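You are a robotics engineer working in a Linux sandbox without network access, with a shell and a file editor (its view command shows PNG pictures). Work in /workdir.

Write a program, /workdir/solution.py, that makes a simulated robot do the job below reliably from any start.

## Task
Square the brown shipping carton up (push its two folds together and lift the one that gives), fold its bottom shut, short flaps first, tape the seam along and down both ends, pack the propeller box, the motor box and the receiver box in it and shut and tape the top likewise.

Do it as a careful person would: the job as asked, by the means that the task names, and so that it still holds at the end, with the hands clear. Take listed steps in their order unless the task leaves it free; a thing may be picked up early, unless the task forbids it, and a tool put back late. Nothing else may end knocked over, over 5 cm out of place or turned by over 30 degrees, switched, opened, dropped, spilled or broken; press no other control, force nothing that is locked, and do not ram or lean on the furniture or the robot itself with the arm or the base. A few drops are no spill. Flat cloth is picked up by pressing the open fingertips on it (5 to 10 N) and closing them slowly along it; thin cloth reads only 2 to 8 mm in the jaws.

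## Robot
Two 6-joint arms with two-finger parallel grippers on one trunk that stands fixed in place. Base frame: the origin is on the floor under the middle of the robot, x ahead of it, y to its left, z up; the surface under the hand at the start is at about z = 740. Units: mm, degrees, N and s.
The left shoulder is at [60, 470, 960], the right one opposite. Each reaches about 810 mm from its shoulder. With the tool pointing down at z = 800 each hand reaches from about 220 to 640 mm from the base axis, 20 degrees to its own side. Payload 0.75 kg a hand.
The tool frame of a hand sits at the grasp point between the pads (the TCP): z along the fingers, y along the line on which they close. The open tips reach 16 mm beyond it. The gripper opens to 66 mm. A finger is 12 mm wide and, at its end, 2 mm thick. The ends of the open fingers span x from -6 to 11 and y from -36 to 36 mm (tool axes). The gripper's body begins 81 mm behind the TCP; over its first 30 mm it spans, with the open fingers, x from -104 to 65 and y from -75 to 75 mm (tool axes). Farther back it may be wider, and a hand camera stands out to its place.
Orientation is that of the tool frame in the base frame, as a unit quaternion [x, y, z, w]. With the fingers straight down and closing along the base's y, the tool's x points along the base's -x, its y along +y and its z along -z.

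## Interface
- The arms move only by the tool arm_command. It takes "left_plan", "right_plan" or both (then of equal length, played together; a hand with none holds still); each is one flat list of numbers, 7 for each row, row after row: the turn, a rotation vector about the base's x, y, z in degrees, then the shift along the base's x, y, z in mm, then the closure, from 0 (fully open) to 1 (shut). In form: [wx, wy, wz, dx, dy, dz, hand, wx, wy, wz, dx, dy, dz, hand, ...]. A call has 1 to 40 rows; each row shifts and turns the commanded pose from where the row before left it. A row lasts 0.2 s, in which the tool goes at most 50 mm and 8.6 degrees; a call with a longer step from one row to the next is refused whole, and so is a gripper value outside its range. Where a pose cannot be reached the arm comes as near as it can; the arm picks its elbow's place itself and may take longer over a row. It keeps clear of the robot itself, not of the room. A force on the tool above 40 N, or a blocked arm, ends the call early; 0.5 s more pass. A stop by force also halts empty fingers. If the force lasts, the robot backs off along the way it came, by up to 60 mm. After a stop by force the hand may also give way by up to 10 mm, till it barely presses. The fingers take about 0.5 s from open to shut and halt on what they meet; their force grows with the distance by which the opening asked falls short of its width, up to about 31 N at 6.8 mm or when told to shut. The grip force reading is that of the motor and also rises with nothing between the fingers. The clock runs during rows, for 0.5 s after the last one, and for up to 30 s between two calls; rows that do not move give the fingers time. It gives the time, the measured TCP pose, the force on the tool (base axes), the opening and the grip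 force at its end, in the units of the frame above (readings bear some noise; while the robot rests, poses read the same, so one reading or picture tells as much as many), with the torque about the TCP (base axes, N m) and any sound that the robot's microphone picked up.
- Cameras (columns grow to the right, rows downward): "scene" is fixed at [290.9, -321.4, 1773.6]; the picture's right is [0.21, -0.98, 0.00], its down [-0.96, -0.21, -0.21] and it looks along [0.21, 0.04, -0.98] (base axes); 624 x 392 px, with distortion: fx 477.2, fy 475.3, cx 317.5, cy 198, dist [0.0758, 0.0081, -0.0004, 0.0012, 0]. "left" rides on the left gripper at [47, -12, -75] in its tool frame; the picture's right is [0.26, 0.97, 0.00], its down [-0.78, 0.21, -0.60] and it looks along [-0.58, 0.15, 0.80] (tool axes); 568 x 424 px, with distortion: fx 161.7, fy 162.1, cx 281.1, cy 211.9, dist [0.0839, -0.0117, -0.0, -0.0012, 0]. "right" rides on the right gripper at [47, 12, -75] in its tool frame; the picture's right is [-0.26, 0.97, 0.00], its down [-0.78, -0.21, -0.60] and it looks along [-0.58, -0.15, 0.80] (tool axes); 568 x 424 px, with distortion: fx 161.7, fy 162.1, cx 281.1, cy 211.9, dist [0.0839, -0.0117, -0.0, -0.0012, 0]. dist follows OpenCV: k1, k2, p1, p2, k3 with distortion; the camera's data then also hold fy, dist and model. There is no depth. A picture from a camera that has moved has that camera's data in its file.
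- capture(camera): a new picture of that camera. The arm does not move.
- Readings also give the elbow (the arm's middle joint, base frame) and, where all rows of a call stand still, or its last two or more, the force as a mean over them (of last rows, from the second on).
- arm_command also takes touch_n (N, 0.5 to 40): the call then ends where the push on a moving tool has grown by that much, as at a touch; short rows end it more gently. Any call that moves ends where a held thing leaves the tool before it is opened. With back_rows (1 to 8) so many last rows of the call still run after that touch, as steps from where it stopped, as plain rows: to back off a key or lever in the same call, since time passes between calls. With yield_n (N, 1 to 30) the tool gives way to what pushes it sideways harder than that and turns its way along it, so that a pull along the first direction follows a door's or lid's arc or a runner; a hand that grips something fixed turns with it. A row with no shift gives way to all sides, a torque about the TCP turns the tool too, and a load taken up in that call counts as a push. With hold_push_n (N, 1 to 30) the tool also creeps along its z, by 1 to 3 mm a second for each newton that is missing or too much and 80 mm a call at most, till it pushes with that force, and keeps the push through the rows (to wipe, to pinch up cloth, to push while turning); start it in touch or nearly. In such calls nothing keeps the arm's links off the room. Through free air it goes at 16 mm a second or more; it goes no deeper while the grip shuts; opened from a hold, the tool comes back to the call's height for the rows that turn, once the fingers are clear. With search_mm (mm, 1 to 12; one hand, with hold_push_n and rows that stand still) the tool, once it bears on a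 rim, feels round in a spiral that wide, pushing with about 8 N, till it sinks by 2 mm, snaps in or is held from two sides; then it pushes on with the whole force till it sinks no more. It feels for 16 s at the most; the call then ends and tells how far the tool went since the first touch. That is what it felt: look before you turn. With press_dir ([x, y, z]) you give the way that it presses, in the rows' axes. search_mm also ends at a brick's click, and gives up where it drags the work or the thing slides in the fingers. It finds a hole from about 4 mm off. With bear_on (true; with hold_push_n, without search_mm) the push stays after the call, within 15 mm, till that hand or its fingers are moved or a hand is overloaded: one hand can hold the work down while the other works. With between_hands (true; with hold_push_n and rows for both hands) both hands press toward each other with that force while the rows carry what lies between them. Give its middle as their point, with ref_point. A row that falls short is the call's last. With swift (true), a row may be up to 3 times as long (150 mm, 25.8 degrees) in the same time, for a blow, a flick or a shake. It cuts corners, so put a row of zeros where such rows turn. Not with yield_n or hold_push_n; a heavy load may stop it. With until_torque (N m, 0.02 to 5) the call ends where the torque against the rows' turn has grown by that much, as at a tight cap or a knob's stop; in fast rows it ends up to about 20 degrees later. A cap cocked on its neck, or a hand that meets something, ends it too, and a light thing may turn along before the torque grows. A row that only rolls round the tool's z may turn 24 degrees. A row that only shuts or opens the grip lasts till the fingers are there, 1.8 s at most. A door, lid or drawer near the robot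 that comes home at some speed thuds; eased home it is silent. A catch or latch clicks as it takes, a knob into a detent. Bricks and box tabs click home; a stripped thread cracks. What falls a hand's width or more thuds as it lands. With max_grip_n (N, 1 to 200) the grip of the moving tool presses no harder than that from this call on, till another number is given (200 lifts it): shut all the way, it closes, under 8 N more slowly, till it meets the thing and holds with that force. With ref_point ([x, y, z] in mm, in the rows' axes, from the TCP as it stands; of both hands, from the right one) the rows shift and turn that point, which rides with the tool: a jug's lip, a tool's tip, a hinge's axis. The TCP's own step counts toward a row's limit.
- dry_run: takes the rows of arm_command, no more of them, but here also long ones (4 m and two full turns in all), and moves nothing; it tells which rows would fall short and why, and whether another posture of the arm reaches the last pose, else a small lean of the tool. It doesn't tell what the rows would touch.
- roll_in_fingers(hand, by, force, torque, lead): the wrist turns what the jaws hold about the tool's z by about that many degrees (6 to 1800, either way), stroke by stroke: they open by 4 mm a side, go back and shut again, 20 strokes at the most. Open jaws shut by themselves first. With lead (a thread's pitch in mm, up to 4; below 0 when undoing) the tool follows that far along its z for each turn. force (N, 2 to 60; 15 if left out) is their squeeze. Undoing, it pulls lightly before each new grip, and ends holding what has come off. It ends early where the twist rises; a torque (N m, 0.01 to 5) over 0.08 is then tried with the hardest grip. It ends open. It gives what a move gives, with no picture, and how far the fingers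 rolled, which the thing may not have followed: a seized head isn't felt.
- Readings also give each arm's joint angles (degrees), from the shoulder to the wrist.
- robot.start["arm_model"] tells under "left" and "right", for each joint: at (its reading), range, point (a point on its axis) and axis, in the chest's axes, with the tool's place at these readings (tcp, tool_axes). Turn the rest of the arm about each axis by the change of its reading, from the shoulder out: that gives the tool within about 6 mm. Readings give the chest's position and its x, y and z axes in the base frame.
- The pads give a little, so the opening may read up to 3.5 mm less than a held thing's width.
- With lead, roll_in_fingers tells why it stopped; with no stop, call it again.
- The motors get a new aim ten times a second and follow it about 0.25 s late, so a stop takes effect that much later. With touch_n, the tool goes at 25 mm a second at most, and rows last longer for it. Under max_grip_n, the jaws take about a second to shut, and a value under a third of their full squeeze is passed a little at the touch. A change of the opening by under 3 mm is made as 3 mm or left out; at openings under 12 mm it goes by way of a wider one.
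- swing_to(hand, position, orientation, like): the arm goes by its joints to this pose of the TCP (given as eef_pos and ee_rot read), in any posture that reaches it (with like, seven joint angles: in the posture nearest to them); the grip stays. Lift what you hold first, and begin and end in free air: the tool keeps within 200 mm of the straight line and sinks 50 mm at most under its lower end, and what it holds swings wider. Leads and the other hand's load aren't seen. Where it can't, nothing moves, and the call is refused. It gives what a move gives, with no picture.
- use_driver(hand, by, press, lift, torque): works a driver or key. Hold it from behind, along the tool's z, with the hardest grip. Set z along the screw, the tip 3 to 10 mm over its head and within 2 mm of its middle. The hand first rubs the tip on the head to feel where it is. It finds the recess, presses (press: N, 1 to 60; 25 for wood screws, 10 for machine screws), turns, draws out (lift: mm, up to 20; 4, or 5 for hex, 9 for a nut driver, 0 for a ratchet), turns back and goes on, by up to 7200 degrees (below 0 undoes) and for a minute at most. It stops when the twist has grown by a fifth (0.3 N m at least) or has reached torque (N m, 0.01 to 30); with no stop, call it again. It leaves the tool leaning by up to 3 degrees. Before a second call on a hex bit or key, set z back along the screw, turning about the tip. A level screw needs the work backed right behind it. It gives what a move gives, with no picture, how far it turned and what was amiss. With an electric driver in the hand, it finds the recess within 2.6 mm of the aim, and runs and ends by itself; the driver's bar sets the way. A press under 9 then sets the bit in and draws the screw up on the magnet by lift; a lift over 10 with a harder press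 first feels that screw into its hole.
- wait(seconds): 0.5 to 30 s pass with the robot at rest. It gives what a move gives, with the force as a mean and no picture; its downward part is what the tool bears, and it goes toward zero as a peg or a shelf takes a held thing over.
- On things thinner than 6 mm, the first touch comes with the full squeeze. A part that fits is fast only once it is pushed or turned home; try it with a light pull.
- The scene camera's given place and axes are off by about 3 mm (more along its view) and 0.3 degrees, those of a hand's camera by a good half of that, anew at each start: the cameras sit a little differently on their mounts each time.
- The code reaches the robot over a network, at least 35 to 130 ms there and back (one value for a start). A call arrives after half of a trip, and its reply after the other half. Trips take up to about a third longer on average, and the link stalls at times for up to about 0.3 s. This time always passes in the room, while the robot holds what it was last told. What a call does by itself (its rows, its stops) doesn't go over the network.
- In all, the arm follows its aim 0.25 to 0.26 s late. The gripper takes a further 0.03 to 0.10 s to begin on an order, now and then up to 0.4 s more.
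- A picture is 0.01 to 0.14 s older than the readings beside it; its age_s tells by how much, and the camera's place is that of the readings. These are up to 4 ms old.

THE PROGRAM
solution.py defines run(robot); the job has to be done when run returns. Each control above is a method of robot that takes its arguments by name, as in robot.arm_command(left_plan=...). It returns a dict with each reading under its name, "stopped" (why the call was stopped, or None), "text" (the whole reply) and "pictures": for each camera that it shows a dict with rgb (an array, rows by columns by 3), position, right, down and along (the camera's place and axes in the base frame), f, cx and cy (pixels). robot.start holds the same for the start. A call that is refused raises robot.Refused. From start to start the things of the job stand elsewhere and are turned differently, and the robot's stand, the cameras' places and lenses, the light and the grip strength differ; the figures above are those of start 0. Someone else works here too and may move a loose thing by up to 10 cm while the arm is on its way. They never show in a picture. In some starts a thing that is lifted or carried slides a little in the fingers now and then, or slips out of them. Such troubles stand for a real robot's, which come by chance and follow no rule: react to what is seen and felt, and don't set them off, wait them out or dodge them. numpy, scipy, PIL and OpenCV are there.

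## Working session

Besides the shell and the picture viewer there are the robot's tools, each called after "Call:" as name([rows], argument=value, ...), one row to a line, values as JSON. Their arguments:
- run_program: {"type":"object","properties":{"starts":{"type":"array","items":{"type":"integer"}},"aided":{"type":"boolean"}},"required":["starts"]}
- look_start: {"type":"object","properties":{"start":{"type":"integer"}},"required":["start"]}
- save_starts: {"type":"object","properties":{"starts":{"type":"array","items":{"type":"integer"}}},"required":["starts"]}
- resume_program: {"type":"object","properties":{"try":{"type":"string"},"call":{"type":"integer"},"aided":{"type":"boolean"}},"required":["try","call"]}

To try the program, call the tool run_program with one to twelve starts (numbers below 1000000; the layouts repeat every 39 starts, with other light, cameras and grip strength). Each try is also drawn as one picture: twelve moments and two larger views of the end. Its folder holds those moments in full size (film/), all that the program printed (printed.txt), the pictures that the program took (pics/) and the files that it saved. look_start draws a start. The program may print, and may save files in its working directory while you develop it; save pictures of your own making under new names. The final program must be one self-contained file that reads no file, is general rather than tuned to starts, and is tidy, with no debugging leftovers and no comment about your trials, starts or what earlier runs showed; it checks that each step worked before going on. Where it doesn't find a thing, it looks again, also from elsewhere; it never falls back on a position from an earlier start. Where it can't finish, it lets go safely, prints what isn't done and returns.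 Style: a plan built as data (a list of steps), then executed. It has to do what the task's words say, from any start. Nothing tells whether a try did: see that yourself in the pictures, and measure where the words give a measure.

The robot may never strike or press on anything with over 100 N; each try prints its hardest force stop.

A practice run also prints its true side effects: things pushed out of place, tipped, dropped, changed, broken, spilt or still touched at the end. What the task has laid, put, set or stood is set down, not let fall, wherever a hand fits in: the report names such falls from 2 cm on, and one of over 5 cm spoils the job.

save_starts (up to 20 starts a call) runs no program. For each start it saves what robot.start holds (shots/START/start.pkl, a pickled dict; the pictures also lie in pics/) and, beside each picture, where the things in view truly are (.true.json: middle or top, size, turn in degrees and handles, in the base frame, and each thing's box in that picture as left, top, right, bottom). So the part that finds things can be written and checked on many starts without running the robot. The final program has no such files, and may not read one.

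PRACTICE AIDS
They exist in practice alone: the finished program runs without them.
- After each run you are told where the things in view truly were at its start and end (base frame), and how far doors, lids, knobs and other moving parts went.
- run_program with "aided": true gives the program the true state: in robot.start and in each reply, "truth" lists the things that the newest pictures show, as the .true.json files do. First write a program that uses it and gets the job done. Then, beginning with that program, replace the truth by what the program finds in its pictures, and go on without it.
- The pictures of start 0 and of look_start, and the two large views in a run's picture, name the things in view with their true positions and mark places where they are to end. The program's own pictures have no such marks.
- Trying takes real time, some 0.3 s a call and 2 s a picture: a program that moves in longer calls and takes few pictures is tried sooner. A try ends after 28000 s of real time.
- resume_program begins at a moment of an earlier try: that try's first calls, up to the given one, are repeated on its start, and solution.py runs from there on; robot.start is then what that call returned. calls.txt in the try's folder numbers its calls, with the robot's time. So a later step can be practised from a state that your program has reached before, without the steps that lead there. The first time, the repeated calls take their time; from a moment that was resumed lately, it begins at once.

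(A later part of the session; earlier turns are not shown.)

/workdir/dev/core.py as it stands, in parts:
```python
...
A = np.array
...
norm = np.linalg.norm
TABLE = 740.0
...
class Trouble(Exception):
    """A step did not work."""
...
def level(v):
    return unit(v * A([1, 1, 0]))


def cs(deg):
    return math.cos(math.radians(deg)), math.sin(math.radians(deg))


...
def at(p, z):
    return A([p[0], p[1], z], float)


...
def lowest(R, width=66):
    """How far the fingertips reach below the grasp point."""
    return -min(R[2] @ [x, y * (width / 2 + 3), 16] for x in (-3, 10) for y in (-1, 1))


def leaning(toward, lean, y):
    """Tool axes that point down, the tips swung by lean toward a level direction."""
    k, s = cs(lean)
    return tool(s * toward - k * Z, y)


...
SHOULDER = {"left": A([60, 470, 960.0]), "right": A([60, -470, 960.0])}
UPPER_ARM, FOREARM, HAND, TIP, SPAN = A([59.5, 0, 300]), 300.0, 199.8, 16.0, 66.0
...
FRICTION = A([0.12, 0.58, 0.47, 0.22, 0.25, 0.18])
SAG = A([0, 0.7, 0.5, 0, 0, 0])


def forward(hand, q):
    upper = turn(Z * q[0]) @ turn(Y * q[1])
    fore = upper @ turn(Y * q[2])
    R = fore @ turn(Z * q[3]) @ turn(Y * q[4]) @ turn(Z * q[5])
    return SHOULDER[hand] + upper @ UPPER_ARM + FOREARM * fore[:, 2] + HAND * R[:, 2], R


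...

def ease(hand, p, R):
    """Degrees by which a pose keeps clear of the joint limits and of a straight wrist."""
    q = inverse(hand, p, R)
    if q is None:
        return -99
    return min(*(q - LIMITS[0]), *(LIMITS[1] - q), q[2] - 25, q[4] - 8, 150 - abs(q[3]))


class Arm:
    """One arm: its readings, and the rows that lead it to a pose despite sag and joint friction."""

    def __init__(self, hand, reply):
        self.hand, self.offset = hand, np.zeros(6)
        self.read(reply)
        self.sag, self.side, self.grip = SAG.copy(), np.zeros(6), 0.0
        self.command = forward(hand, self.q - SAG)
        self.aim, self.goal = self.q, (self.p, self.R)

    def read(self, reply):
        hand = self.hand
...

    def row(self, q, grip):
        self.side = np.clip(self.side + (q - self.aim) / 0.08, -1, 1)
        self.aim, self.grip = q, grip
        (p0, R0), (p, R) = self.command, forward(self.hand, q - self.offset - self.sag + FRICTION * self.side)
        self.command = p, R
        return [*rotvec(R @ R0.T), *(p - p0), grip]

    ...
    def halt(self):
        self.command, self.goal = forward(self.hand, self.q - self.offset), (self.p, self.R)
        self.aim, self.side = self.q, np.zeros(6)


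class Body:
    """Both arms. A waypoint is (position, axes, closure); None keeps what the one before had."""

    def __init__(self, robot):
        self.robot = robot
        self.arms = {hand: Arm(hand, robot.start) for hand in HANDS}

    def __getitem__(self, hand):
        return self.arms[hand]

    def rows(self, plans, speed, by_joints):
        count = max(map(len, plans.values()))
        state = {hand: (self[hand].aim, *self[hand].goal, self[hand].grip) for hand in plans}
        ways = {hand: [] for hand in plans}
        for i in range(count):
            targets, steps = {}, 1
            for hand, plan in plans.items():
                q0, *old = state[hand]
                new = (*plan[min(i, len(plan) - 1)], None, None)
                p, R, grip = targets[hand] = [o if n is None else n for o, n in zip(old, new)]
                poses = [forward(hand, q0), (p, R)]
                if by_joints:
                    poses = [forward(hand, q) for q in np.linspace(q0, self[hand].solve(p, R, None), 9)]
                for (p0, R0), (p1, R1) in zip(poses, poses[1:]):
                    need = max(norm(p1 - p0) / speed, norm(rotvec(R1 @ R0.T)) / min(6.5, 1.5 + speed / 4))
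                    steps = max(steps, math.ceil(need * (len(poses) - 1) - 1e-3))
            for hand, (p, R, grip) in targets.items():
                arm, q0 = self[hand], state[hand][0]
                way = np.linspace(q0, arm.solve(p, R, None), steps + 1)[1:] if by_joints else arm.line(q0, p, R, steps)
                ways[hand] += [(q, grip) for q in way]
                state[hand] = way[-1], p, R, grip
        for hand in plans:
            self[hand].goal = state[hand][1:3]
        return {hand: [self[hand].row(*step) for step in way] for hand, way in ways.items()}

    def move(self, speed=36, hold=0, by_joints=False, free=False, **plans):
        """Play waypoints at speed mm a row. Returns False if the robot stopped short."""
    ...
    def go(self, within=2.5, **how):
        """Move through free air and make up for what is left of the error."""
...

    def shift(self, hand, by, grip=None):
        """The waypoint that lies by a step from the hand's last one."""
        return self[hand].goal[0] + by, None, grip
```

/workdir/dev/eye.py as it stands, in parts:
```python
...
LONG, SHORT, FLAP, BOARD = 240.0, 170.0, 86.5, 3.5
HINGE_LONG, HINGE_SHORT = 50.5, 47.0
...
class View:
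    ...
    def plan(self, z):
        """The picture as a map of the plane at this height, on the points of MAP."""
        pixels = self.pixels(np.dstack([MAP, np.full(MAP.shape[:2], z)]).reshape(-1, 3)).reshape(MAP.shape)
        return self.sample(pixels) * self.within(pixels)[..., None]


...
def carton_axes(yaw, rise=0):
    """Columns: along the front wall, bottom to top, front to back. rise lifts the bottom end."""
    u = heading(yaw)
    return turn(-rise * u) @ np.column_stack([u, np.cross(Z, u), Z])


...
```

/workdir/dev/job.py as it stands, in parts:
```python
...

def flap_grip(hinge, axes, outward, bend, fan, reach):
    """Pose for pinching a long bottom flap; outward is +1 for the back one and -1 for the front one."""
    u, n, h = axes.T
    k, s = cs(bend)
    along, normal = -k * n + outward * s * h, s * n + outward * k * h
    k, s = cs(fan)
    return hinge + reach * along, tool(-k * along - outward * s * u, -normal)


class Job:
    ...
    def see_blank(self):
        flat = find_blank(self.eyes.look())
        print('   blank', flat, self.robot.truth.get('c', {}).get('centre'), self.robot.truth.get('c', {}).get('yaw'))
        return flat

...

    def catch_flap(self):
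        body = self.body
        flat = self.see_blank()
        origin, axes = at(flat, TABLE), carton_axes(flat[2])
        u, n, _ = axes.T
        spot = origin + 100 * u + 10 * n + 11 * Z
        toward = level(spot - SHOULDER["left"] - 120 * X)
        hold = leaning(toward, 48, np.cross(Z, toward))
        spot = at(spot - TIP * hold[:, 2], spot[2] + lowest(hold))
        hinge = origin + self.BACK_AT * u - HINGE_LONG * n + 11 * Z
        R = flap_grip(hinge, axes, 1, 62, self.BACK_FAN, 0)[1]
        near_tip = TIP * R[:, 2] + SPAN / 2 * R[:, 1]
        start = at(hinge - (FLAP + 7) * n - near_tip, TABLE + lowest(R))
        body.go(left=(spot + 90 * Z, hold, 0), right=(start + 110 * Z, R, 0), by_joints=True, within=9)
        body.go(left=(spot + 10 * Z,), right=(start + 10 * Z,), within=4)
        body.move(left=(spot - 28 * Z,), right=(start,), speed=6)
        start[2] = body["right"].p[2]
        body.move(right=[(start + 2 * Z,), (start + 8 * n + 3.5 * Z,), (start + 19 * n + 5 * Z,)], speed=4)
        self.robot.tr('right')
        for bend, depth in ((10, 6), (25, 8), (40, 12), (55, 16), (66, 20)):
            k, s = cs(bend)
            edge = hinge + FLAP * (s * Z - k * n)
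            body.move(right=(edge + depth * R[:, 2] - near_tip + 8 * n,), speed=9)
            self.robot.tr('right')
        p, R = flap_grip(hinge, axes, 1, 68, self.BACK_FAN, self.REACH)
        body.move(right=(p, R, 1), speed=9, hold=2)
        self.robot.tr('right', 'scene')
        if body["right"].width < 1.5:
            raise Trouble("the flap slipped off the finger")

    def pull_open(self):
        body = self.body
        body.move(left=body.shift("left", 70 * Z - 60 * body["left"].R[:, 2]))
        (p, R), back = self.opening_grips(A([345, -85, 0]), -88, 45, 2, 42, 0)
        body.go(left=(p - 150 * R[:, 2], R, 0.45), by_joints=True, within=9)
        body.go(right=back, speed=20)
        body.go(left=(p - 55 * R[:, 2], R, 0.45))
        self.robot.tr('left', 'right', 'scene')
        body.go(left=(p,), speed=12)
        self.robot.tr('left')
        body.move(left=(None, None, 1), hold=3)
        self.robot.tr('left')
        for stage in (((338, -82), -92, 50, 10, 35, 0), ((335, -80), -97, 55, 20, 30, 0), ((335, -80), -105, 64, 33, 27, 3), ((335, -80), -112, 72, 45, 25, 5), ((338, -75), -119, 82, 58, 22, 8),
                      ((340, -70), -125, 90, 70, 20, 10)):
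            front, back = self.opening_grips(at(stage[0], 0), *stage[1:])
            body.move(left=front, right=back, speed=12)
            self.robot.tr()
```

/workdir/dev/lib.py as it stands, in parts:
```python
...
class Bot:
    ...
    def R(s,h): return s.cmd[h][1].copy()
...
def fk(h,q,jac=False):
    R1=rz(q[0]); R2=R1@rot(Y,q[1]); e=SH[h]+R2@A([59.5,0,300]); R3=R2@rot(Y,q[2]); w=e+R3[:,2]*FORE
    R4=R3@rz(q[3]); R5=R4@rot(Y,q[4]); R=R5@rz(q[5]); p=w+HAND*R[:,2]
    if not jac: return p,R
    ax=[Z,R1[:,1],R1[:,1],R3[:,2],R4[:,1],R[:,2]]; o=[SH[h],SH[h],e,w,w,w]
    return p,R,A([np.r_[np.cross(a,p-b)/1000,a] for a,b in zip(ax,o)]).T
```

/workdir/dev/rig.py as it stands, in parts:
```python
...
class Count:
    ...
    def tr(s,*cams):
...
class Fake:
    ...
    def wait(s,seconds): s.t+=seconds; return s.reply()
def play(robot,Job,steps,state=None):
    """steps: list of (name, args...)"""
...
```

Call:
resume_program(try="034_start31", call=16, aided=true)

```text
start 31: the program ran to its end; ended at 38 s after 19 calls; force stops 0; side effects: spares carton back is still touched; spares carton back bottom is still touched; picture: runs/036_start31/film.png
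truly, at the start (base frame, mm): brown shipping carton middle [416.0, -46.0, 742.0], turned -87.0 degrees; propeller box middle [431.0, 207.0, 757.0], turned -108.0 degrees; brown shipping carton inside top [371.0, -48.0, 828.0], turned -87.0 degrees; motor box middle [327.0, 258.0, 760.0], turned 94.0 degrees; receiver box middle [642.0, 177.0, 755.0], turned 137.0 degrees; brown shipping carton left bottom flap middle [324.0, -15.0, 749.0], turned to 0.0 degrees (shut 90.0, open 0.0); brown shipping carton front bottom flap middle [322.0, -50.0, 742.0], turned to 0.0 degrees (shut 90.0, open 0.0); brown shipping carton left wall middle [414.0, -11.0, 749.0], turned to 2.0 degrees (shut 90.0, open 0.0); brown shipping carton back bottom flap middle [330.0, -220.0, 752.0], turned to 0.0 degrees (shut 90.0, open 0.0); brown shipping carton left top flap middle [504.0, -6.0, 749.0], turned to 0.0 degrees (shut 90.0, open 0.0); brown shipping carton back wall middle [424.0, -215.0, 752.0], turned to 178.0 degrees (shut 90.0, open 0.0); brown shipping carton front top flap middle [510.0, -41.0, 742.0], turned to 0.0 degrees (shut 90.0, open 0.0); brown shipping carton back top flap middle [518.0, -211.0, 752.0], turned to 0.0 degrees (shut 90.0, open 0.0)
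truly, at the end (base frame, mm): brown shipping carton middle [433.0, -32.0, 742.0], turned -76.0 degrees; propeller box middle [431.0, 207.0, 757.0], turned -108.0 degrees; brown shipping carton inside top [389.0, -43.0, 828.0], turned -76.0 degrees; motor box middle [327.0, 258.0, 760.0], turned 94.0 degrees; receiver box middle [642.0, 177.0, 755.0], turned 137.0 degrees; brown shipping carton back wall middle [474.0, -197.0, 751.0], turned to 178.0 degrees (shut 90.0, open 0.0); brown shipping carton back bottom flap middle [385.0, -219.0, 763.0], turned to -15.4 degrees (shut 90.0, open 0.0); brown shipping carton right bottom flap middle [396.0, -253.0, 745.0], turned to -0.0 degrees (shut 90.0, open 0.0); brown shipping carton back top flap middle [565.0, -174.0, 752.0], turned to -0.3 degrees (shut 90.0, open 0.0); brown shipping carton front bottom flap middle [342.0, -55.0, 742.0], turned to 0.1 degrees (shut 90.0, open 0.0); brown shipping carton left wall middle [424.0, 2.0, 749.0], turned to 2.0 degrees (shut 90.0, open 0.0); brown shipping carton front top flap middle [524.0, -9.0, 742.0], turned to 0.7 degrees (shut 90.0, open 0.0); brown shipping carton left bottom flap middle [337.0, -20.0, 749.0], turned to 0.0 degrees (shut 90.0, open 0.0); brown shipping carton left top flap middle [511.0, 24.0, 749.0], turned to -0.4 degrees (shut 90.0, open 0.0); red tape gun middle [443.0, -466.0, 769.0], turned 22.0 degrees; leaflet middle [783.0, -198.0, 873.0], turned -93.0 degrees
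truly, parts that move: brown shipping carton left bottom flap turns from 90 (shut) to 0 (open) degrees: 0 at the start, 0 to 0 on the way, 0 at the end; brown shipping carton front bottom flap turns from 90 (shut) to 0 (open) degrees: 0 at the start, 0 to 0.1 on the way, 0.1 at the end; brown shipping carton left wall turns from 90 (shut) to 0 (open) degrees: 2 at the start, 2 to 2 on the way, 2 at the end; brown shipping carton back bottom flap turns from 90 (shut) to 0 (open) degrees: 0 at the start, -40.4 to 0 on the way, -15.4 at the end; brown shipping carton left top flap turns from 90 (shut) to 0 (open) degrees: 0 at the start, -0.4 to 0 on the way, -0.4 at the end; brown shipping carton back wall turns from 90 (shut) to 0 (open) degrees: 178 at the start, 178 to 178 on the way, 178 at the end; brown shipping carton front top flap turns from 90 (shut) to 0 (open) degrees: 0 at the start, 0 to 0.8 on the way, 0.7 at the end; brown shipping carton back top flap turns from 90 (shut) to 0 (open) degrees: 0 at the start, -0.3 to 0 on the way, -0.3 at the end
```

```bash
cd /workdir; dev/L; dev/V 1
```

```text
/workdir/runs/036_start31
== catch_flap
   blank [417.8 -44.6 -86.9] [416.0, -46.0, 742.0] -87.0
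[18 25s]  L p[427 -132 856] e[-2 1 -3] r[1 0 0] F[-8 12 2] w66 R p[305 -227 880] e[0 0 -1] r[0 0 0] F[-4 -6 1] w66
[19 26s]  L p[430 -132 778] e[2 1 -2] r[0 0 0] F[-6 7 4] w66 R p[305 -227 781] e[0 0 0] r[0 0 0] F[0 1 3] w66
[20 28s]  L p[438 -142 769] e[9 -9 28] r[-3 -2 1] F[-4 4 15] w66 R p[303 -227 773] e[-2 0 1] r[0 0 1] F[-10 -11 19] w66
[21 30s]  R p[319 -225 775] e[-5 1 -3] r[0 0 1] F[-9 -7 4] w66
    truth [417.0, -46.0, 742.0] -87.0 0 BW=178 LW=2
[23 31s]  R p[321 -226 787] e[-3 0 -4] r[-1 0 1] F[-1 1 -9] w66
    truth [417.0, -45.0, 742.0] -87.0 0 BBF=-8 BW=178 LW=2
[25 32s]  R p[327 -227 804] e[-5 -2 -6] r[-1 1 0] F[-3 0 -12] w66
    truth [418.0, -46.0, 742.0] -86.0 1 BBF=-18 BW=178 LW=2
[27 34s]  R p[341 -228 818] e[-5 -4 -8] r[-1 1 0] F[-2 -2 -11] w66
    truth [422.0, -45.0, 742.0] -84.0 1 BBF=-28 BW=178 LW=2
[29 35s]  R p[360 -228 829] e[-4 -5 -8] r[-2 1 0] F[-2 -1 -12] w66
    truth [428.0, -43.0, 742.0] -82.0 1 BBF=-37 BW=178 LW=2
[31 36s]  R p[376 -226 834] e[-5 -4 -8] r[-1 1 0] F[-10 -8 -3] w66
    truth [434.0, -38.0, 742.0] -80.0 0 BBF=-40 BW=178 LW=2
[33 38s]  R p[347 -226 819] e[-1 -3 -4] r[-1 1 0] F[2 4 0] w0
    truth [433.0, -32.0, 742.0] -76.0 0 BBF=-15 BW=178 LW=2
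Traceback (most recent call last):
  File "/workdir/dev/rig.py", line 75, in play
    try: getattr(job,st[0])(*st[1:]) if isinstance(st[0],str) else st[0](job,*st[1:])
         ~~~~~~~~~~~~~~~~~~^^^^^^^^^
  File "/workdir/dev/job.py", line 94, in catch_flap
    raise Trouble("the flap slipped off the finger")
core.Trouble: the flap slipped off the finger

0:021_right 1:022_scene 2:028_right 3:030_right 4:032_right 5:035_right 6:037_right 7:039_right 8:041_right 9:042_scene
```

```bash
cd /workdir; dev/V 3 0.9 3 6 7 8 9; python3 -c "
from PIL import Image; print(Image.open('/workdir/v/a.png').size)"
```

```text
(1686, 764)
```

View /workdir/v/a.png

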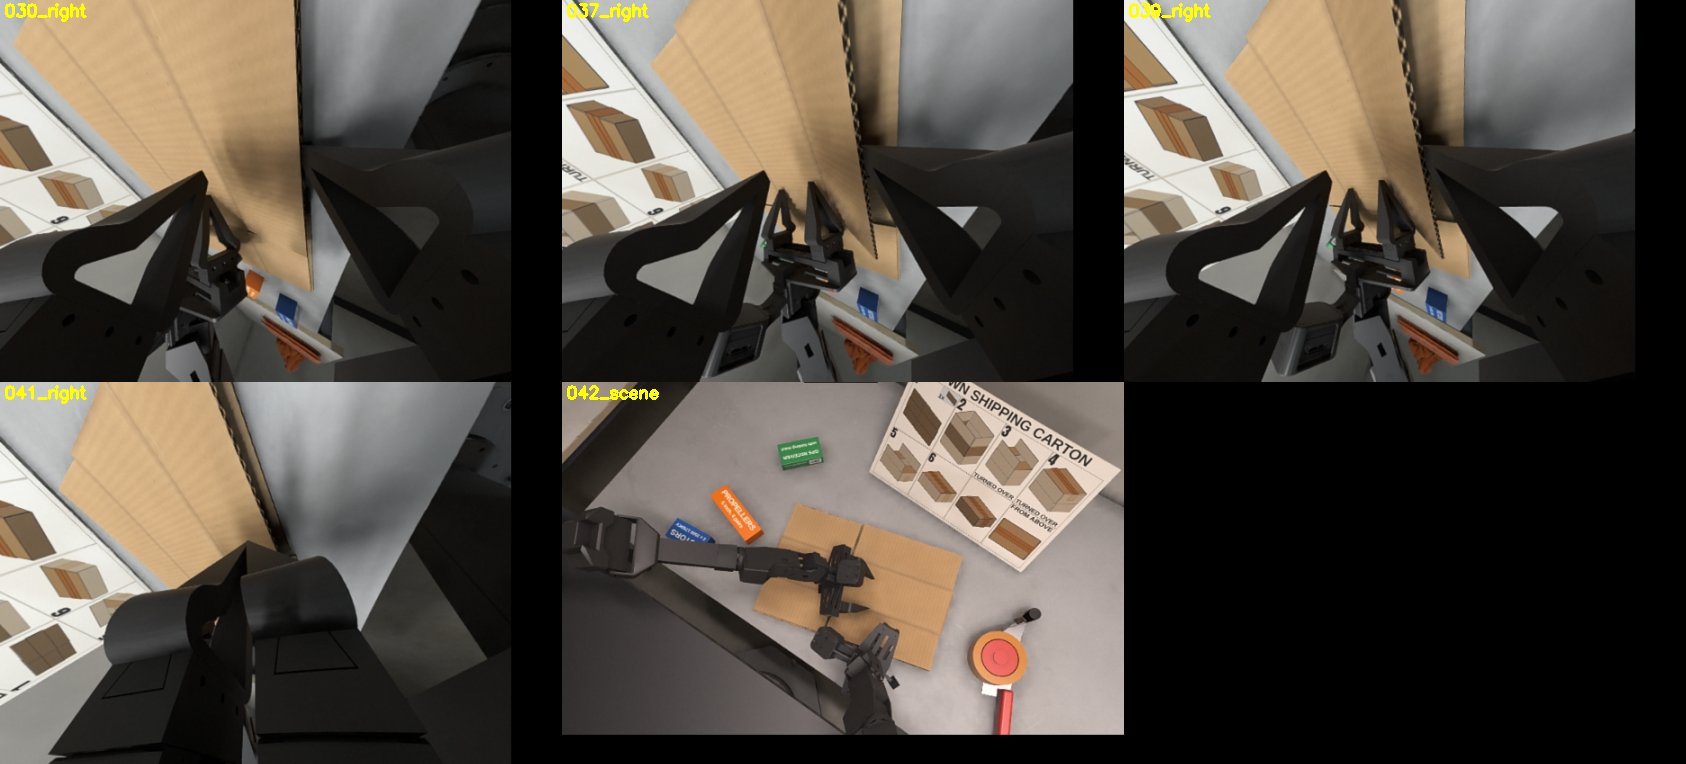

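```bash
cd /workdir; python3 dev/fric.py; grep -n "def fk" -A18 dev/lib.py; grep -n "def handpts" -A22 dev/lib.py
```

```text
25 left t [2.55 0.73 7.83] E [ 0.72 -0.98 -0.17] c [ 0.01  0.17  0.17  0.28 -0.04  1.56] 
   g [ 0.    1.37  2.04 -1.99 -2.52 -0.  ] [1.64 4.85] res [0.22 0.51 0.26 0.22 0.32 0.29] p0 ([-1.3, 0.0, 0.3], [-0.05, -0.03, 0.01])
25 right t [-0.73  0.32  7.73] E [-1.02 -0.53  0.09] c [-0.02 -0.06  0.19  0.56 -0.1   2.25] 
   g [ 0.   -4.16 -1.84 -3.6   1.08 -0.  ] [-2.17 -0.64] res [0.17 0.66 0.24 0.22 0.3  0.28] p0 ([0.0, 0.7, 0.2], [-0.03, 0.0, 0.03])
3 left t [ 2.21 -1.3   7.85] E [ 1.02 -0.63 -0.03] c [-0.01  0.18  0.2   0.15 -0.08  2.63] 
   g [-0.   -5.    1.49 -2.86 -2.43 -0.  ] [-3.01  3.4 ] res [0.21 0.62 0.27 0.25 0.25 0.31] p0 ([-0.8, 0.7, -0.7], [0.0, -0.03, 0.02])
3 right t [ 2.68 -1.08  7.01] E [-0.66 -0.86 -0.04] c [ 0.26  0.04  0.21  0.1  -0.15 -2.14] 
   g [-0.    3.2  -0.39 -3.98 -2.64  0.  ] [3.55 2.07] res [0.32 0.66 0.26 0.25 0.37 0.43] p0 ([0.0, 0.2, 0.0], [0.03, -0.02, 0.02])
156:def fk(h,q,jac=False):
157-    R1=rz(q[0]); R2=R1@rot(Y,q[1]); e=SH[h]+R2@A([59.5,0,300]); R3=R2@rot(Y,q[2]); w=e+R3[:,2]*FORE
158-    R4=R3@rz(q[3]); R5=R4@rot(Y,q[4]); R=R5@rz(q[5]); p=w+HAND*R[:,2]
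159-    if not jac: return p,R
160-    ax=[Z,R1[:,1],R1[:,1],R3[:,2],R4[:,1],R[:,2]]; o=[SH[h],SH[h],e,w,w,w]
161-    return p,R,A([np.r_[np.cross(a,p-b)/1000,a] for a,b in zip(ax,o)]).T
141:def handpts(h,w=0):
142-    P=[]; sg=-1 if h=='left' else 1
143-    for s in (1,-1):
144-        for z in np.linspace(16,-60,9):
145-            t=2+.45*(16-z); hw=6+.29*(16-z)
146-            P+=[[x,s*(w/2+y),z] for x in (-hw,0,hw) for y in (0,t)]
147-        P+=list(boxpts((-28,28),(s*w/2,s*(w/2+36)),(-60,-81)))
148-    P+=list(boxpts((-35,35),(-78,78),(-81,-105)))+list(boxpts((-104,-55),(-22,22),(-100,-145)))+list(boxpts((-60,-30),(-20,20),(-105,-140)))
149-    P+=list(boxpts((35,65),(sg*12-15,sg*12+15),(-65,-100)))+list(boxpts((-32,32),(-35,35),(-105,-215)))
150-    return A(P)
151-def world(h,p,R,w=0): return p+handpts(h,w)@R.T
152-from scipy.spatial import cKDTree
153-def gap(a,b): return cKDTree(a).query(b)[0].min()
154-def qq(h,p,R):
155-    q=ik(h,A(p,float),R); return None if q is None else np.round(q).astype(int)
156-def fk(h,q,jac=False):
157-    R1=rz(q[0]); R2=R1@rot(Y,q[1]); e=SH[h]+R2@A([59.5,0,300]); R3=R2@rot(Y,q[2]); w=e+R3[:,2]*FORE
158-    R4=R3@rz(q[3]); R5=R4@rot(Y,q[4]); R=R5@rz(q[5]); p=w+HAND*R[:,2]
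159-    if not jac: return p,R
160-    ax=[Z,R1[:,1],R1[:,1],R3[:,2],R4[:,1],R[:,2]]; o=[SH[h],SH[h],e,w,w,w]
161-    return p,R,A([np.r_[np.cross(a,p-b)/1000,a] for a,b in zip(ax,o)]).T
```

```bash
cd /workdir; cat > solution.py <<'E'
import sys; sys.path.insert(0,'/workdir/dev')
from rig import *; from job import *
def jt(job,h):
    r=job.robot.wait(seconds=0.5); a=job.body[h]; J=lib.fk(h,a.q,True)[2]
    print('     dq',np.round(10*(a.q-a.aim))/10,'tau*10',10*J.T@np.r_[r[h+'_wrist_force'],r[h+'_ft_torque']],'q',a.q.round())
def test(job):
    body=job.body; flat=job.see_blank(); origin,axes=at(flat,TABLE),carton_axes(flat[2]); u,n,_=axes.T
    for h,a,lean in (('right',100,20),('left',70,35)):
        spot=origin+a*u+11*Z; toward=level(spot-SHOULDER[h]); R=leaning(toward,lean,np.cross(Z,toward))
        spot=at(spot-TIP*R[:,2],spot[2]+lowest(R))
        body.go(**{h:(spot+90*Z,R,0)},by_joints=True,within=9); body.go(**{h:(spot+8*Z,)},within=4); jt(job,h)
        for d in (6,14,22):
            if h=='right' and d>15: break
            body.move(**{h:(spot-d*Z,)},speed=5); jt(job,h)
        job.robot.tr()
        for s in (25,50):
            body.move(**{h:body.shift(h,25*Y)},speed=8); jt(job,h); job.robot.tr()
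        body.move(**{h:(body[h].p+80*Z,)}); body.go(**{h:AWAY[h]},by_joints=True,within=99)
        flat=job.see_blank(); origin,axes=at(flat,TABLE),carton_axes(flat[2]); u,n,_=axes.T
def run(robot):
    play(robot,Job,[test],'034_start31/16.pkl')
E
```

```text
(no output)
```

Call:
resume_program(try="034_start31", call=16, aided=true)

```text
start 31: the program ran to its end; ended at 63 s after 37 calls; force stops 0; side effects: none; picture: runs/037_start31/film.png
truly, at the start (base frame, mm): brown shipping carton middle [416.0, -46.0, 742.0], turned -87.0 degrees; propeller box middle [431.0, 207.0, 757.0], turned -108.0 degrees; brown shipping carton inside top [371.0, -48.0, 828.0], turned -87.0 degrees; motor box middle [327.0, 258.0, 760.0], turned 94.0 degrees; receiver box middle [642.0, 177.0, 755.0], turned 137.0 degrees; brown shipping carton left bottom flap middle [324.0, -15.0, 749.0], turned to 0.0 degrees (shut 90.0, open 0.0); brown shipping carton front bottom flap middle [322.0, -50.0, 742.0], turned to 0.0 degrees (shut 90.0, open 0.0); brown shipping carton left wall middle [414.0, -11.0, 749.0], turned to 2.0 degrees (shut 90.0, open 0.0); brown shipping carton back bottom flap middle [330.0, -220.0, 752.0], turned to 0.0 degrees (shut 90.0, open 0.0); brown shipping carton left top flap middle [504.0, -6.0, 749.0], turned to 0.0 degrees (shut 90.0, open 0.0); brown shipping carton back wall middle [424.0, -215.0, 752.0], turned to 178.0 degrees (shut 90.0, open 0.0); brown shipping carton front top flap middle [510.0, -41.0, 742.0], turned to 0.0 degrees (shut 90.0, open 0.0); brown shipping carton back top flap middle [518.0, -211.0, 752.0], turned to 0.0 degrees (shut 90.0, open 0.0)
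truly, at the end (base frame, mm): brown shipping carton middle [431.0, 35.0, 742.0], turned -88.0 degrees; propeller box middle [430.0, 229.0, 757.0], turned -109.0 degrees; brown shipping carton inside top [387.0, 34.0, 828.0], turned -88.0 degrees; motor box middle [327.0, 258.0, 760.0], turned 94.0 degrees; receiver box middle [642.0, 177.0, 755.0], turned 137.0 degrees; red tape gun middle [443.0, -466.0, 769.0], turned 22.0 degrees; brown shipping carton right bottom flap middle [347.0, -172.0, 745.0], turned to -0.0 degrees (shut 90.0, open 0.0); brown shipping carton back bottom flap middle [342.0, -137.0, 752.0], turned to 0.0 degrees (shut 90.0, open 0.0); brown shipping carton back wall middle [436.0, -134.0, 752.0], turned to 178.0 degrees (shut 90.0, open 0.0)
truly, parts that move: brown shipping carton left bottom flap turns from 90 (shut) to 0 (open) degrees: 0 at the start, 0 to 0 on the way, 0 at the end; brown shipping carton front bottom flap turns from 90 (shut) to 0 (open) degrees: 0 at the start, 0 to 0.1 on the way, 0.1 at the end; brown shipping carton left wall turns from 90 (shut) to 0 (open) degrees: 2 at the start, 2 to 2 on the way, 2 at the end; brown shipping carton back bottom flap turns from 90 (shut) to 0 (open) degrees: 0 at the start, 0 to 0 on the way, 0 at the end; brown shipping carton left top flap turns from 90 (shut) to 0 (open) degrees: 0 at the start, 0 to 0 on the way, 0 at the end; brown shipping carton back wall turns from 90 (shut) to 0 (open) degrees: 178 at the start, 178 to 178 on the way, 178 at the end; brown shipping carton front top flap turns from 90 (shut) to 0 (open) degrees: 0 at the start, 0 to 0.1 on the way, 0.1 at the end; brown shipping carton back top flap turns from 90 (shut) to 0 (open) degrees: 0 at the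 start, 0 to 0 on the way, 0 at the end
```

```bash
cd /workdir; dev/L
```

```text
/workdir/runs/037_start31
== test
   blank [417.8 -44.6 -86.9] [416.0, -46.0, 742.0] -87.0
[18 24s]  R p[419 -151 855] e[0 -2 -4] r[0 0 0] F[-7 -5 1] w66
[19 25s]  R p[418 -148 776] e[-1 0 -1] r[0 0 0] F[2 1 4] w66
     dq [0. 0. 0. 0. 0. 0.] tau*10 [ -2.5 -18.9 -18.1   0.5  -5.4   0.7] q [ 42.  32. 105.   0.  23.  -0.]
[21 27s]  R p[421 -145 773] e[2 3 10] r[1 -1 0] F[-10 -9 23] w66
     dq [ 0.1 -1.2 -0.1  0.5  0.4 -0.7] tau*10 [  5.3 -82.3  -8.9   4.    9.8   0.5] q [ 42.  33. 105.   1.  22.  -1.]
[23 30s]  R p[424 -142 774] e[5 6 18] r[1 -1 0] F[-12 -11 29] w66
     dq [ 0.1 -2.  -0.3  0.2  0.4 -0.3] tau*10 [   6.2 -104.6   -8.9    1.5   12.4   -1.3] q [ 42.  33. 105.   0.  21.  -0.]
    truth [423.0, -39.0, 742.0] -87.0 0 BW=178 LW=2 RW=2
[26 32s]  R p[435 -125 774] e[16 -2 18] r[1 -2 -1] F[-9 -13 24] w66
     dq [-1.3 -1.7 -0.7 -0.6  0.2  0.6] tau*10 [-13.7 -89.4  -8.2   1.3   9.3   1. ] q [ 43.  35. 100.  -3.  23.   5.]
    truth [435.0, -22.0, 742.0] -88.0 0 BW=178 LW=2 RW=2
[29 35s]  R p[439 -103 774] e[20 -5 18] r[1 -2 -2] F[-7 -14 22] w65
     dq [-1.9 -1.6 -0.8 -0.7  0.1  0.7] tau*10 [-24.4 -93.9 -14.9  -1.5   8.    0.6] q [45. 38. 95. -4. 25.  9.]
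    truth [440.0, -1.0, 742.0] -88.0 0 BW=178 LW=2 RW=2
[32 37s]  R p[439 -104 847] e[0 -1 -6] r[-1 0 0] F[0 0 -6] w66
[33 40s]  R p[249 -402 1044] e[-1 -2 4] r[0 -1 0] F[5 2 4] w66
   blank [436.8  -0.1 -87.8] [435.0, -1.0, 742.0] -88.0
[35 44s]  L p[434 -60 858] e[0 2 -2] r[0 0 0] F[-8 11 0] w66
[36 46s]  L p[435 -62 778] e[1 1 0] r[0 0 0] F[-6 7 3] w66
     dq [0. 0. 0. 0. 0. 0.] tau*10 [ 1.7 -5.5 16.1  0.9 12.7  0.5] q [-55.  53.  66.   0.  25.  -0.]
[38 48s]  L p[438 -66 771] e[4 -4 7] r[-1 0 0] F[-5 11 9] w66
     dq [ 0.  -0.  -1.2  0.3  0.5 -0.3] tau*10 [  4.  -32.    5.8   0.5  11.4  -0.3] q [-55.  55.  65.   0.  24.  -0.]
[40 50s]  L p[439 -69 771] e[5 -6 15] r[-1 -1 0] F[-6 9 12] w66
     dq [-0.  -0.7 -1.1  0.7  0.1 -0.8] tau*10 [  3.5 -54.8  -8.5   1.3   6.4   0.5] q [-55.  55.  65.   1.  23.  -1.]
[42 52s]  L p[442 -72 770] e[8 -9 23] r[-2 -2 0] F[-6 11 18] w66
     dq [-0.  -1.1 -1.6  0.8  0.2 -0.9] tau*10 [  6.7 -88.4 -26.9   0.7   0.7  -0.3] q [-55.  56.  64.   1.  22.  -1.]
    truth [442.0, -11.0, 742.0] -88.0 0 BW=178 LW=2 RW=2
[45 54s]  L p[434 -53 771] e[0 -15 23] r[-2 -2 -1] F[6 -12 7] w66
     dq [-0.9 -1.3 -1.2  0.2 -0.3 -0.3] tau*10 [-10.3 -64.3 -64.3  -0.6 -26.3   0.6] q [-54.  52.  72.  -3.  18.   4.]
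    truth [435.0, 8.0, 742.0] -89.0 0 BW=178 LW=2 RW=2
[48 57s]  L p[432 -32 771] e[-2 -19 23] r[-2 -2 -1] F[6 -11 7] w66
     dq [-1.3 -1.3 -1.3  1.1 -0.5 -1.5] tau*10 [-20.7 -68.1 -65.9  -1.7 -25.3   0.6] q [-53.  49.  79.  -6.  14.   9.]
    truth [433.0, 29.0, 742.0] -89.0 0 BW=178 LW=2 RW=2
[51 59s]  L p[432 -32 846] e[0 0 -5] r[1 0 0] F[1 0 -6] w66
[52 63s]  L p[251 400 1044] e[1 0 4] r[0 -1 0] F[5 -2 2] w66
   blank [433.   36.8 -88.2] [431.0, 35.0, 742.0] -88.0
   saved 53
```

```bash
cd /workdir; python3 - <<'E'
s=open('dev/core.py').read()
s=s.replace('''SAG = A([0, 0.7, 0.5, 0, 0, 0])
''','''SAG = A([0, 0.7, 0.5, 0, 0, 0])
COMPLIANCE = A([0.8, 0.22, 0.26, 1.2, 0.4, 1.2])
NO_PUSH = np.zeros(3)
''')
s=s.replace('''def ease(hand''','''def give(hand, q, push):
    """By how many degrees the joints give when the hand exerts this force."""
    if not push.any():
        return np.zeros(6)
    p = forward(hand, q)[0]
    return COMPLIANCE * A([(forward(hand, q + step)[0] - p) @ push for step in np.eye(6)]) / math.radians(1000)


def ease(hand''')
s=s.replace('''        self.sag, self.side, self.grip = SAG.copy(), np.zeros(6), 0.0
''','''        self.sag, self.side, self.grip, self.push = SAG.copy(), np.zeros(6), 0.0, NO_PUSH
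''')
s=s.replace('''    def row(self, q, grip):
        self.side = np.clip(self.side + (q - self.aim) / 0.08, -1, 1)
        self.aim, self.grip = q, grip
        (p0, R0), (p, R) = self.command, forward(self.hand, q - self.offset - self.sag + FRICTION * self.side)
''','''    def row(self, q, grip, push):
        loaded = q + give(self.hand, q, push)
        self.side = np.clip(self.side + (loaded - self.aim - give(self.hand, self.aim, self.push)) / 0.08, -1, 1)
        self.aim, self.grip, self.push = q, grip, push
        (p0, R0), (p, R) = self.command, forward(self.hand, loaded - self.offset - self.sag + FRICTION * self.side)
''')
s=s.replace('''        self.aim, self.side = self.q, np.zeros(6)
''','''        self.aim, self.side, self.push = self.q, np.zeros(6), NO_PUSH
''')
s=s.replace('''(position, axes, closure); None''','''(position, axes, closure, force to exert); None''')
s=s.replace('''*self[hand].goal, self[hand].grip) for''','''*self[hand].goal, self[hand].grip, self[hand].push) for''')
s=s.replace('''                new = (*plan[min(i, len(plan) - 1)], None, None)
                p, R, grip = targets''','''                new = (*plan[min(i, len(plan) - 1)], None, None, None)
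                p, R, grip, push = targets''')
s=s.replace('''                poses = [forward(hand, q0), (p, R)]
''','''                poses = [forward(hand, q0), (p, R)]
                steps = max(steps, math.ceil(norm(push - old[3]) / 5))
''')
s=s.replace('''            for hand, (p, R, grip) in targets.items():
                arm, q0 = self[hand], state[hand][0]''','''            for hand, (p, R, grip, push) in targets.items():
                arm, (q0, *_, push0) = self[hand], state[hand]''')
s=s.replace('''                ways[hand] += [(q, grip) for q in way]
                state[hand] = way[-1], p, R, grip
''','''                ways[hand] += [(q, grip, f) for q, f in zip(way, np.linspace(push0, push, steps + 1)[1:])]
                state[hand] = way[-1], p, R, grip, push
''')
s=s.replace('''    def shift(self, hand, by, grip=None):
        """The waypoint that lies by a step from the hand's last one."""
        return self[hand].goal[0] + by, None, grip''','''    def shift(self, hand, by, grip=None, push=None):
        """The waypoint that lies by a step from the hand's last one."""
        return self[hand].goal[0] + by, None, grip, push''')
s=s.replace('''    """One arm: its readings, and the rows that lead it to a pose despite sag and joint friction."""
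''','''    """One arm: its readings, and the rows that lead it to a pose despite sag and joint friction."""
    push = NO_PUSH
''')
open('dev/core.py','w').write(s)

s=open('dev/job.py').read()
a=s.index('    def catch_flap'); b=s.index('    def pull_open')
s=s[:a]+'''    def catch_flap(self):
        body = self.body
        flat = self.see_blank()
        origin, axes = at(flat, TABLE), carton_axes(flat[2])
        u, n, _ = axes.T
        spot = origin + 125 * u + 15 * n + 12 * Z
        toward = level(spot - SHOULDER["left"] - 120 * X)
        hold = leaning(toward, 48, np.cross(Z, toward))
        spot = at(spot - TIP * hold[:, 2], spot[2] + lowest(hold))
        hinge = origin + self.BACK_AT * u - HINGE_LONG * n + 11 * Z
        R = flap_grip(hinge, axes, 1, 62, self.BACK_FAN, 0)[1]
        near_tip = TIP * R[:, 2] + SPAN / 2 * R[:, 1]
        start = at(hinge - (FLAP + 7) * n - near_tip, TABLE + lowest(R))
        body.go(left=(spot + 90 * Z, hold, 0), right=(start + 110 * Z, R, 0), by_joints=True, within=9)
        body.go(left=(spot + 10 * Z,), right=(start + 10 * Z,), within=4)
        body.move(left=[(spot,), (spot, None, None, -18 * Z)], right=(start,), speed=6)
        start[2] = body["right"].p[2]
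        body.move(left=(None, None, None, -18 * Z - 2 * n),
                  right=[(start + 2 * Z,), (start + 8 * n + 3.5 * Z,), (start + 10 * n + 5 * Z, None, None, 3 * n)], speed=4)
        self.robot.tr('right')
        for bend, depth in ((10, 6), (25, 8), (40, 10), (55, 12), (66, 14)):
            k, s = cs(bend)
            edge = hinge + FLAP * (s * Z - k * n)
            push = 2.5 * (k * n - s * Z) + min(4, bend / 7) * (k * Z + s * n)
            body.move(left=(None, None, None, -18 * Z - (push @ n) * n), right=(edge + depth * R[:, 2] - near_tip, None, None, push), speed=9)
            self.robot.tr('right')
        p, R = flap_grip(hinge, axes, 1, 62, self.BACK_FAN, self.REACH)
        body.move(right=(p, R, 1), speed=9, hold=2)
        self.robot.tr('right', 'scene')
        if body["right"].width < 1.5:
            raise Trouble("the flap slipped off the finger")

'''+s[b:]
s=s.replace('''body.move(left=body.shift("left", 70 * Z - 60 * body["left"].R[:, 2]))''','''body.move(left=[body.shift("left", 0, None, NO_PUSH), body.shift("left", 70 * Z - 60 * body["left"].R[:, 2])], right=body.shift("right", 0, None, NO_PUSH))''')
open('dev/job.py','w').write(s)
E
cat > solution.py <<'E'
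import sys; sys.path.insert(0,'/workdir/dev')
from rig import *; from job import *
def run(robot):
    play(robot,Job,['catch_flap','pull_open'],'037_start31/53.pkl')
E
cat > /tmp/g.py <<'E'
import sys; sys.path.insert(0,'/workdir/dev')
from rig import *; from job import *
Job.see_blank=lambda s:A([431,35,-88.])
play(Fake(31),Job,sys.argv[1:])
E
python3 /tmp/g.py catch_flap 2>&1 | grep hh
```

```text
        hh 33 plat 62 tab 115 thing 999 l[-52  46  71 -29  18  36] q6>18 r[ 62  10 118 -36  39  -5] q6>39
        hh 44 plat 23 tab 29 thing 999 l[-52  54  71 -50  12  57] q6>11 r[ 62  25 121 -56  27  19] q6>26
        hh 44 plat 23 tab -14 thing 999 l[-52  58  72 -52  12  60] q6>11 r[ 62  27 121 -59  26  22] q6>25
        hh 55 plat 23 tab -16 thing 999 l[-53  58  72 -52  12  60] q6>12 r[ 60  26 120 -57  26  19] q6>25
        hh 57 plat 39 tab -16 thing 999 l[-54  58  72 -52  12  60] q6>12 r[ 60  24 120 -54  27  14] q6>27
        hh 47 plat 42 tab -17 thing 999 l[-54  58  72 -52  12  60] q6>12 r[ 59  21 118 -48  29   7] q6>28
        hh 43 plat 54 tab -17 thing 999 l[-54  58  72 -52  12  60] q6>12 r[ 57  20 116 -44  31   0] q6>30
        hh 43 plat 69 tab -18 thing 999 l[-54  58  72 -52  12  60] q6>12 r[ 55  20 113 -40  32  -6] q6>31
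        hh 44 plat 89 tab -18 thing 999 l[-54  58  72 -52  12  60] q6>12 r[ 53  20 111 -37  33 -11] q6>33
        hh 43 plat 66 tab -18 thing 999 r[ 56  21 116 -45  30   1] q6>30
```

```bash
cd /workdir; python3 - <<'E'
s=open('dev/job.py').read()
s=s.replace('''def flap_grip(''','''def pressing(hand, spot):
    """Pose in which both open fingertips stand on a spot, leaning no more than the reach asks."""
    toward = level(spot - SHOULDER[hand])
    options = []
    for lean in range(0, 60, 5):
        R = leaning(toward, lean, np.cross(Z, toward))
        p = at(spot - TIP * R[:, 2], spot[2] + lowest(R))
        options.append((min(ease(hand, p, R), 12) - lean / 100, p, R))
    return max(options, key=lambda option: option[0])[1:]


def flap_grip(''')
s=s.replace('''        spot = origin + 125 * u + 15 * n + 12 * Z
        toward = level(spot - SHOULDER["left"] - 120 * X)
        hold = leaning(toward, 48, np.cross(Z, toward))
        spot = at(spot - TIP * hold[:, 2], spot[2] + lowest(hold))
''','''        spot, hold = pressing("left", origin + 125 * u + 15 * n + 12 * Z)
''')
open('dev/job.py','w').write(s)
E
python3 /tmp/g.py catch_flap 2>&1 | grep hh | cut -c9-
```

```text
hh 27 plat 62 tab 121 thing 999 l[-55  48  63   0  30   0] q6>29 r[ 62  10 118 -36  39  -5] q6>39
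hh 25 plat 23 tab 29 thing 999 l[-55  56  63   0  21   0] q6>21 r[ 62  25 121 -56  27  19] q6>26
hh 26 plat 23 tab -11 thing 999 l[-55  60  65   0  21   0] q6>20 r[ 62  27 121 -59  26  22] q6>25
hh 32 plat 23 tab -13 thing 999 l[-56  60  65   0  21   0] q6>21 r[ 60  26 120 -57  26  19] q6>25
hh 34 plat 39 tab -13 thing 999 l[-56  60  65   0  21   0] q6>21 r[ 60  24 120 -54  27  14] q6>27
hh 39 plat 42 tab -14 thing 999 l[-57  60  65   0  21   0] q6>21 r[ 59  21 118 -48  29   7] q6>28
hh 29 plat 54 tab -14 thing 999 l[-57  60  65   0  21   0] q6>21 r[ 57  20 116 -44  31   0] q6>30
hh 25 plat 69 tab -14 thing 999 l[-57  60  65   0  21   0] q6>21 r[ 55  20 113 -40  32  -6] q6>31
hh 25 plat 89 tab -14 thing 999 l[-57  60  65   0  21   0] q6>21 r[ 53  20 111 -37  33 -11] q6>33
hh 31 plat 66 tab -14 thing 999 r[ 56  21 116 -45  30   1] q6>30
```

Call:
resume_program(try="037_start31", call=53, aided=true)

```text
start 31: the program ran to its end; ended at 101 s after 43 calls; force stops 0; side effects: spares carton back bottom is still touched; spares carton front bottom is still touched; picture: runs/038_start31/film.png
truly, at the start (base frame, mm): brown shipping carton middle [416.0, -46.0, 742.0], turned -87.0 degrees; propeller box middle [431.0, 207.0, 757.0], turned -108.0 degrees; brown shipping carton inside top [371.0, -48.0, 828.0], turned -87.0 degrees; motor box middle [327.0, 258.0, 760.0], turned 94.0 degrees; receiver box middle [642.0, 177.0, 755.0], turned 137.0 degrees; brown shipping carton left bottom flap middle [324.0, -15.0, 749.0], turned to 0.0 degrees (shut 90.0, open 0.0); brown shipping carton front bottom flap middle [322.0, -50.0, 742.0], turned to 0.0 degrees (shut 90.0, open 0.0); brown shipping carton left wall middle [414.0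, -11.0, 749.0], turned to 2.0 degrees (shut 90.0, open 0.0); brown shipping carton back bottom flap middle [330.0, -220.0, 752.0], turned to 0.0 degrees (shut 90.0, open 0.0); brown shipping carton left top flap middle [504.0, -6.0, 749.0], turned to 0.0 degrees (shut 90.0, open 0.0); brown shipping carton back wall middle [424.0, -215.0, 752.0], turned to 178.0 degrees (shut 90.0, open 0.0); brown shipping carton front top flap middle [510.0, -41.0, 742.0], turned to 0.0 degrees (shut 90.0, open 0.0); brown shipping carton back top flap middle [518.0, -211.0, 752.0], turned to 0.0 degrees (shut 90.0, open 0.0)
truly, at the end (base frame, mm): brown shipping carton middle [307.0, 8.0, 877.0], turned -121.0 degrees; propeller box middle [416.0, 257.0, 757.0], turned -124.0 degrees; brown shipping carton inside top [380.0, -37.0, 924.0], turned -121.0 degrees; motor box middle [327.0, 258.0, 760.0], turned 94.0 degrees; receiver box middle [642.0, 177.0, 755.0], turned 137.0 degrees; brown shipping carton back bottom flap middle [401.0, -154.0, 970.0], turned to -23.4 degrees (shut 90.0, open 0.0); brown shipping carton front bottom flap middle [299.0, 10.0, 971.0], turned to -7.9 degrees (shut 90.0, open 0.0); brown shipping carton right bottom flap middle [282.0, -172.0, 965.0], turned to 0.1 degrees (shut 90.0, open 0.0); brown shipping carton back wall middle [390.0, -144.0, 879.0], turned to 121.1 degrees (shut 90.0, open 0.0); brown shipping carton right wall middle [285.0, -172.0, 875.0], turned to 58.9 degrees (shut 90.0, open 0.0); brown shipping carton left bottom flap middle [410.0, 35.0, 972.0], turned to -1.3 degrees (shut 90.0, open 0.0); brown shipping carton left wall middle [412.0, 36.0, 882.0], turned to 58.9 degrees (shut 90.0, open 0.0); brown shipping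 carton front top flap middle [319.0, 4.0, 785.0], turned to 12.3 degrees (shut 90.0, open 0.0); brown shipping carton right top flap middle [290.0, -170.0, 785.0], turned to 1.3 degrees (shut 90.0, open 0.0); brown shipping carton left top flap middle [418.0, 38.0, 792.0], turned to -4.1 degrees (shut 90.0, open 0.0); red tape gun middle [443.0, -466.0, 769.0], turned 22.0 degrees
truly, parts that move: brown shipping carton left bottom flap turns from 90 (shut) to 0 (open) degrees: 0 at the start, -1.4 to 0 on the way, -1.3 at the end; brown shipping carton front bottom flap turns from 90 (shut) to 0 (open) degrees: 0 at the start, -7.9 to 1.7 on the way, -7.9 at the end; brown shipping carton left wall turns from 90 (shut) to 0 (open) degrees: 2 at the start, 2 to 58.9 on the way, 58.9 at the end; brown shipping carton back bottom flap turns from 90 (shut) to 0 (open) degrees: 0 at the start, -63 to 0 on the way, -23.4 at the end; brown shipping carton left top flap turns from 90 (shut) to 0 (open) degrees: 0 at the start, -5.2 to 0 on the way, -4.1 at the end; brown shipping carton back wall turns from 90 (shut) to 0 (open) degrees: 178 at the start, 121.1 to 178 on the way, 121.1 at the end; brown shipping carton front top flap turns from 90 (shut) to 0 (open) degrees: 0 at the start, 0 to 12.3 on the way, 12.3 at the end; brown shipping carton back top flap turns from 90 (shut) to 0 (open) degrees: 0 at the start, -4.4 to 0 on the way, -4.4 at the end
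```

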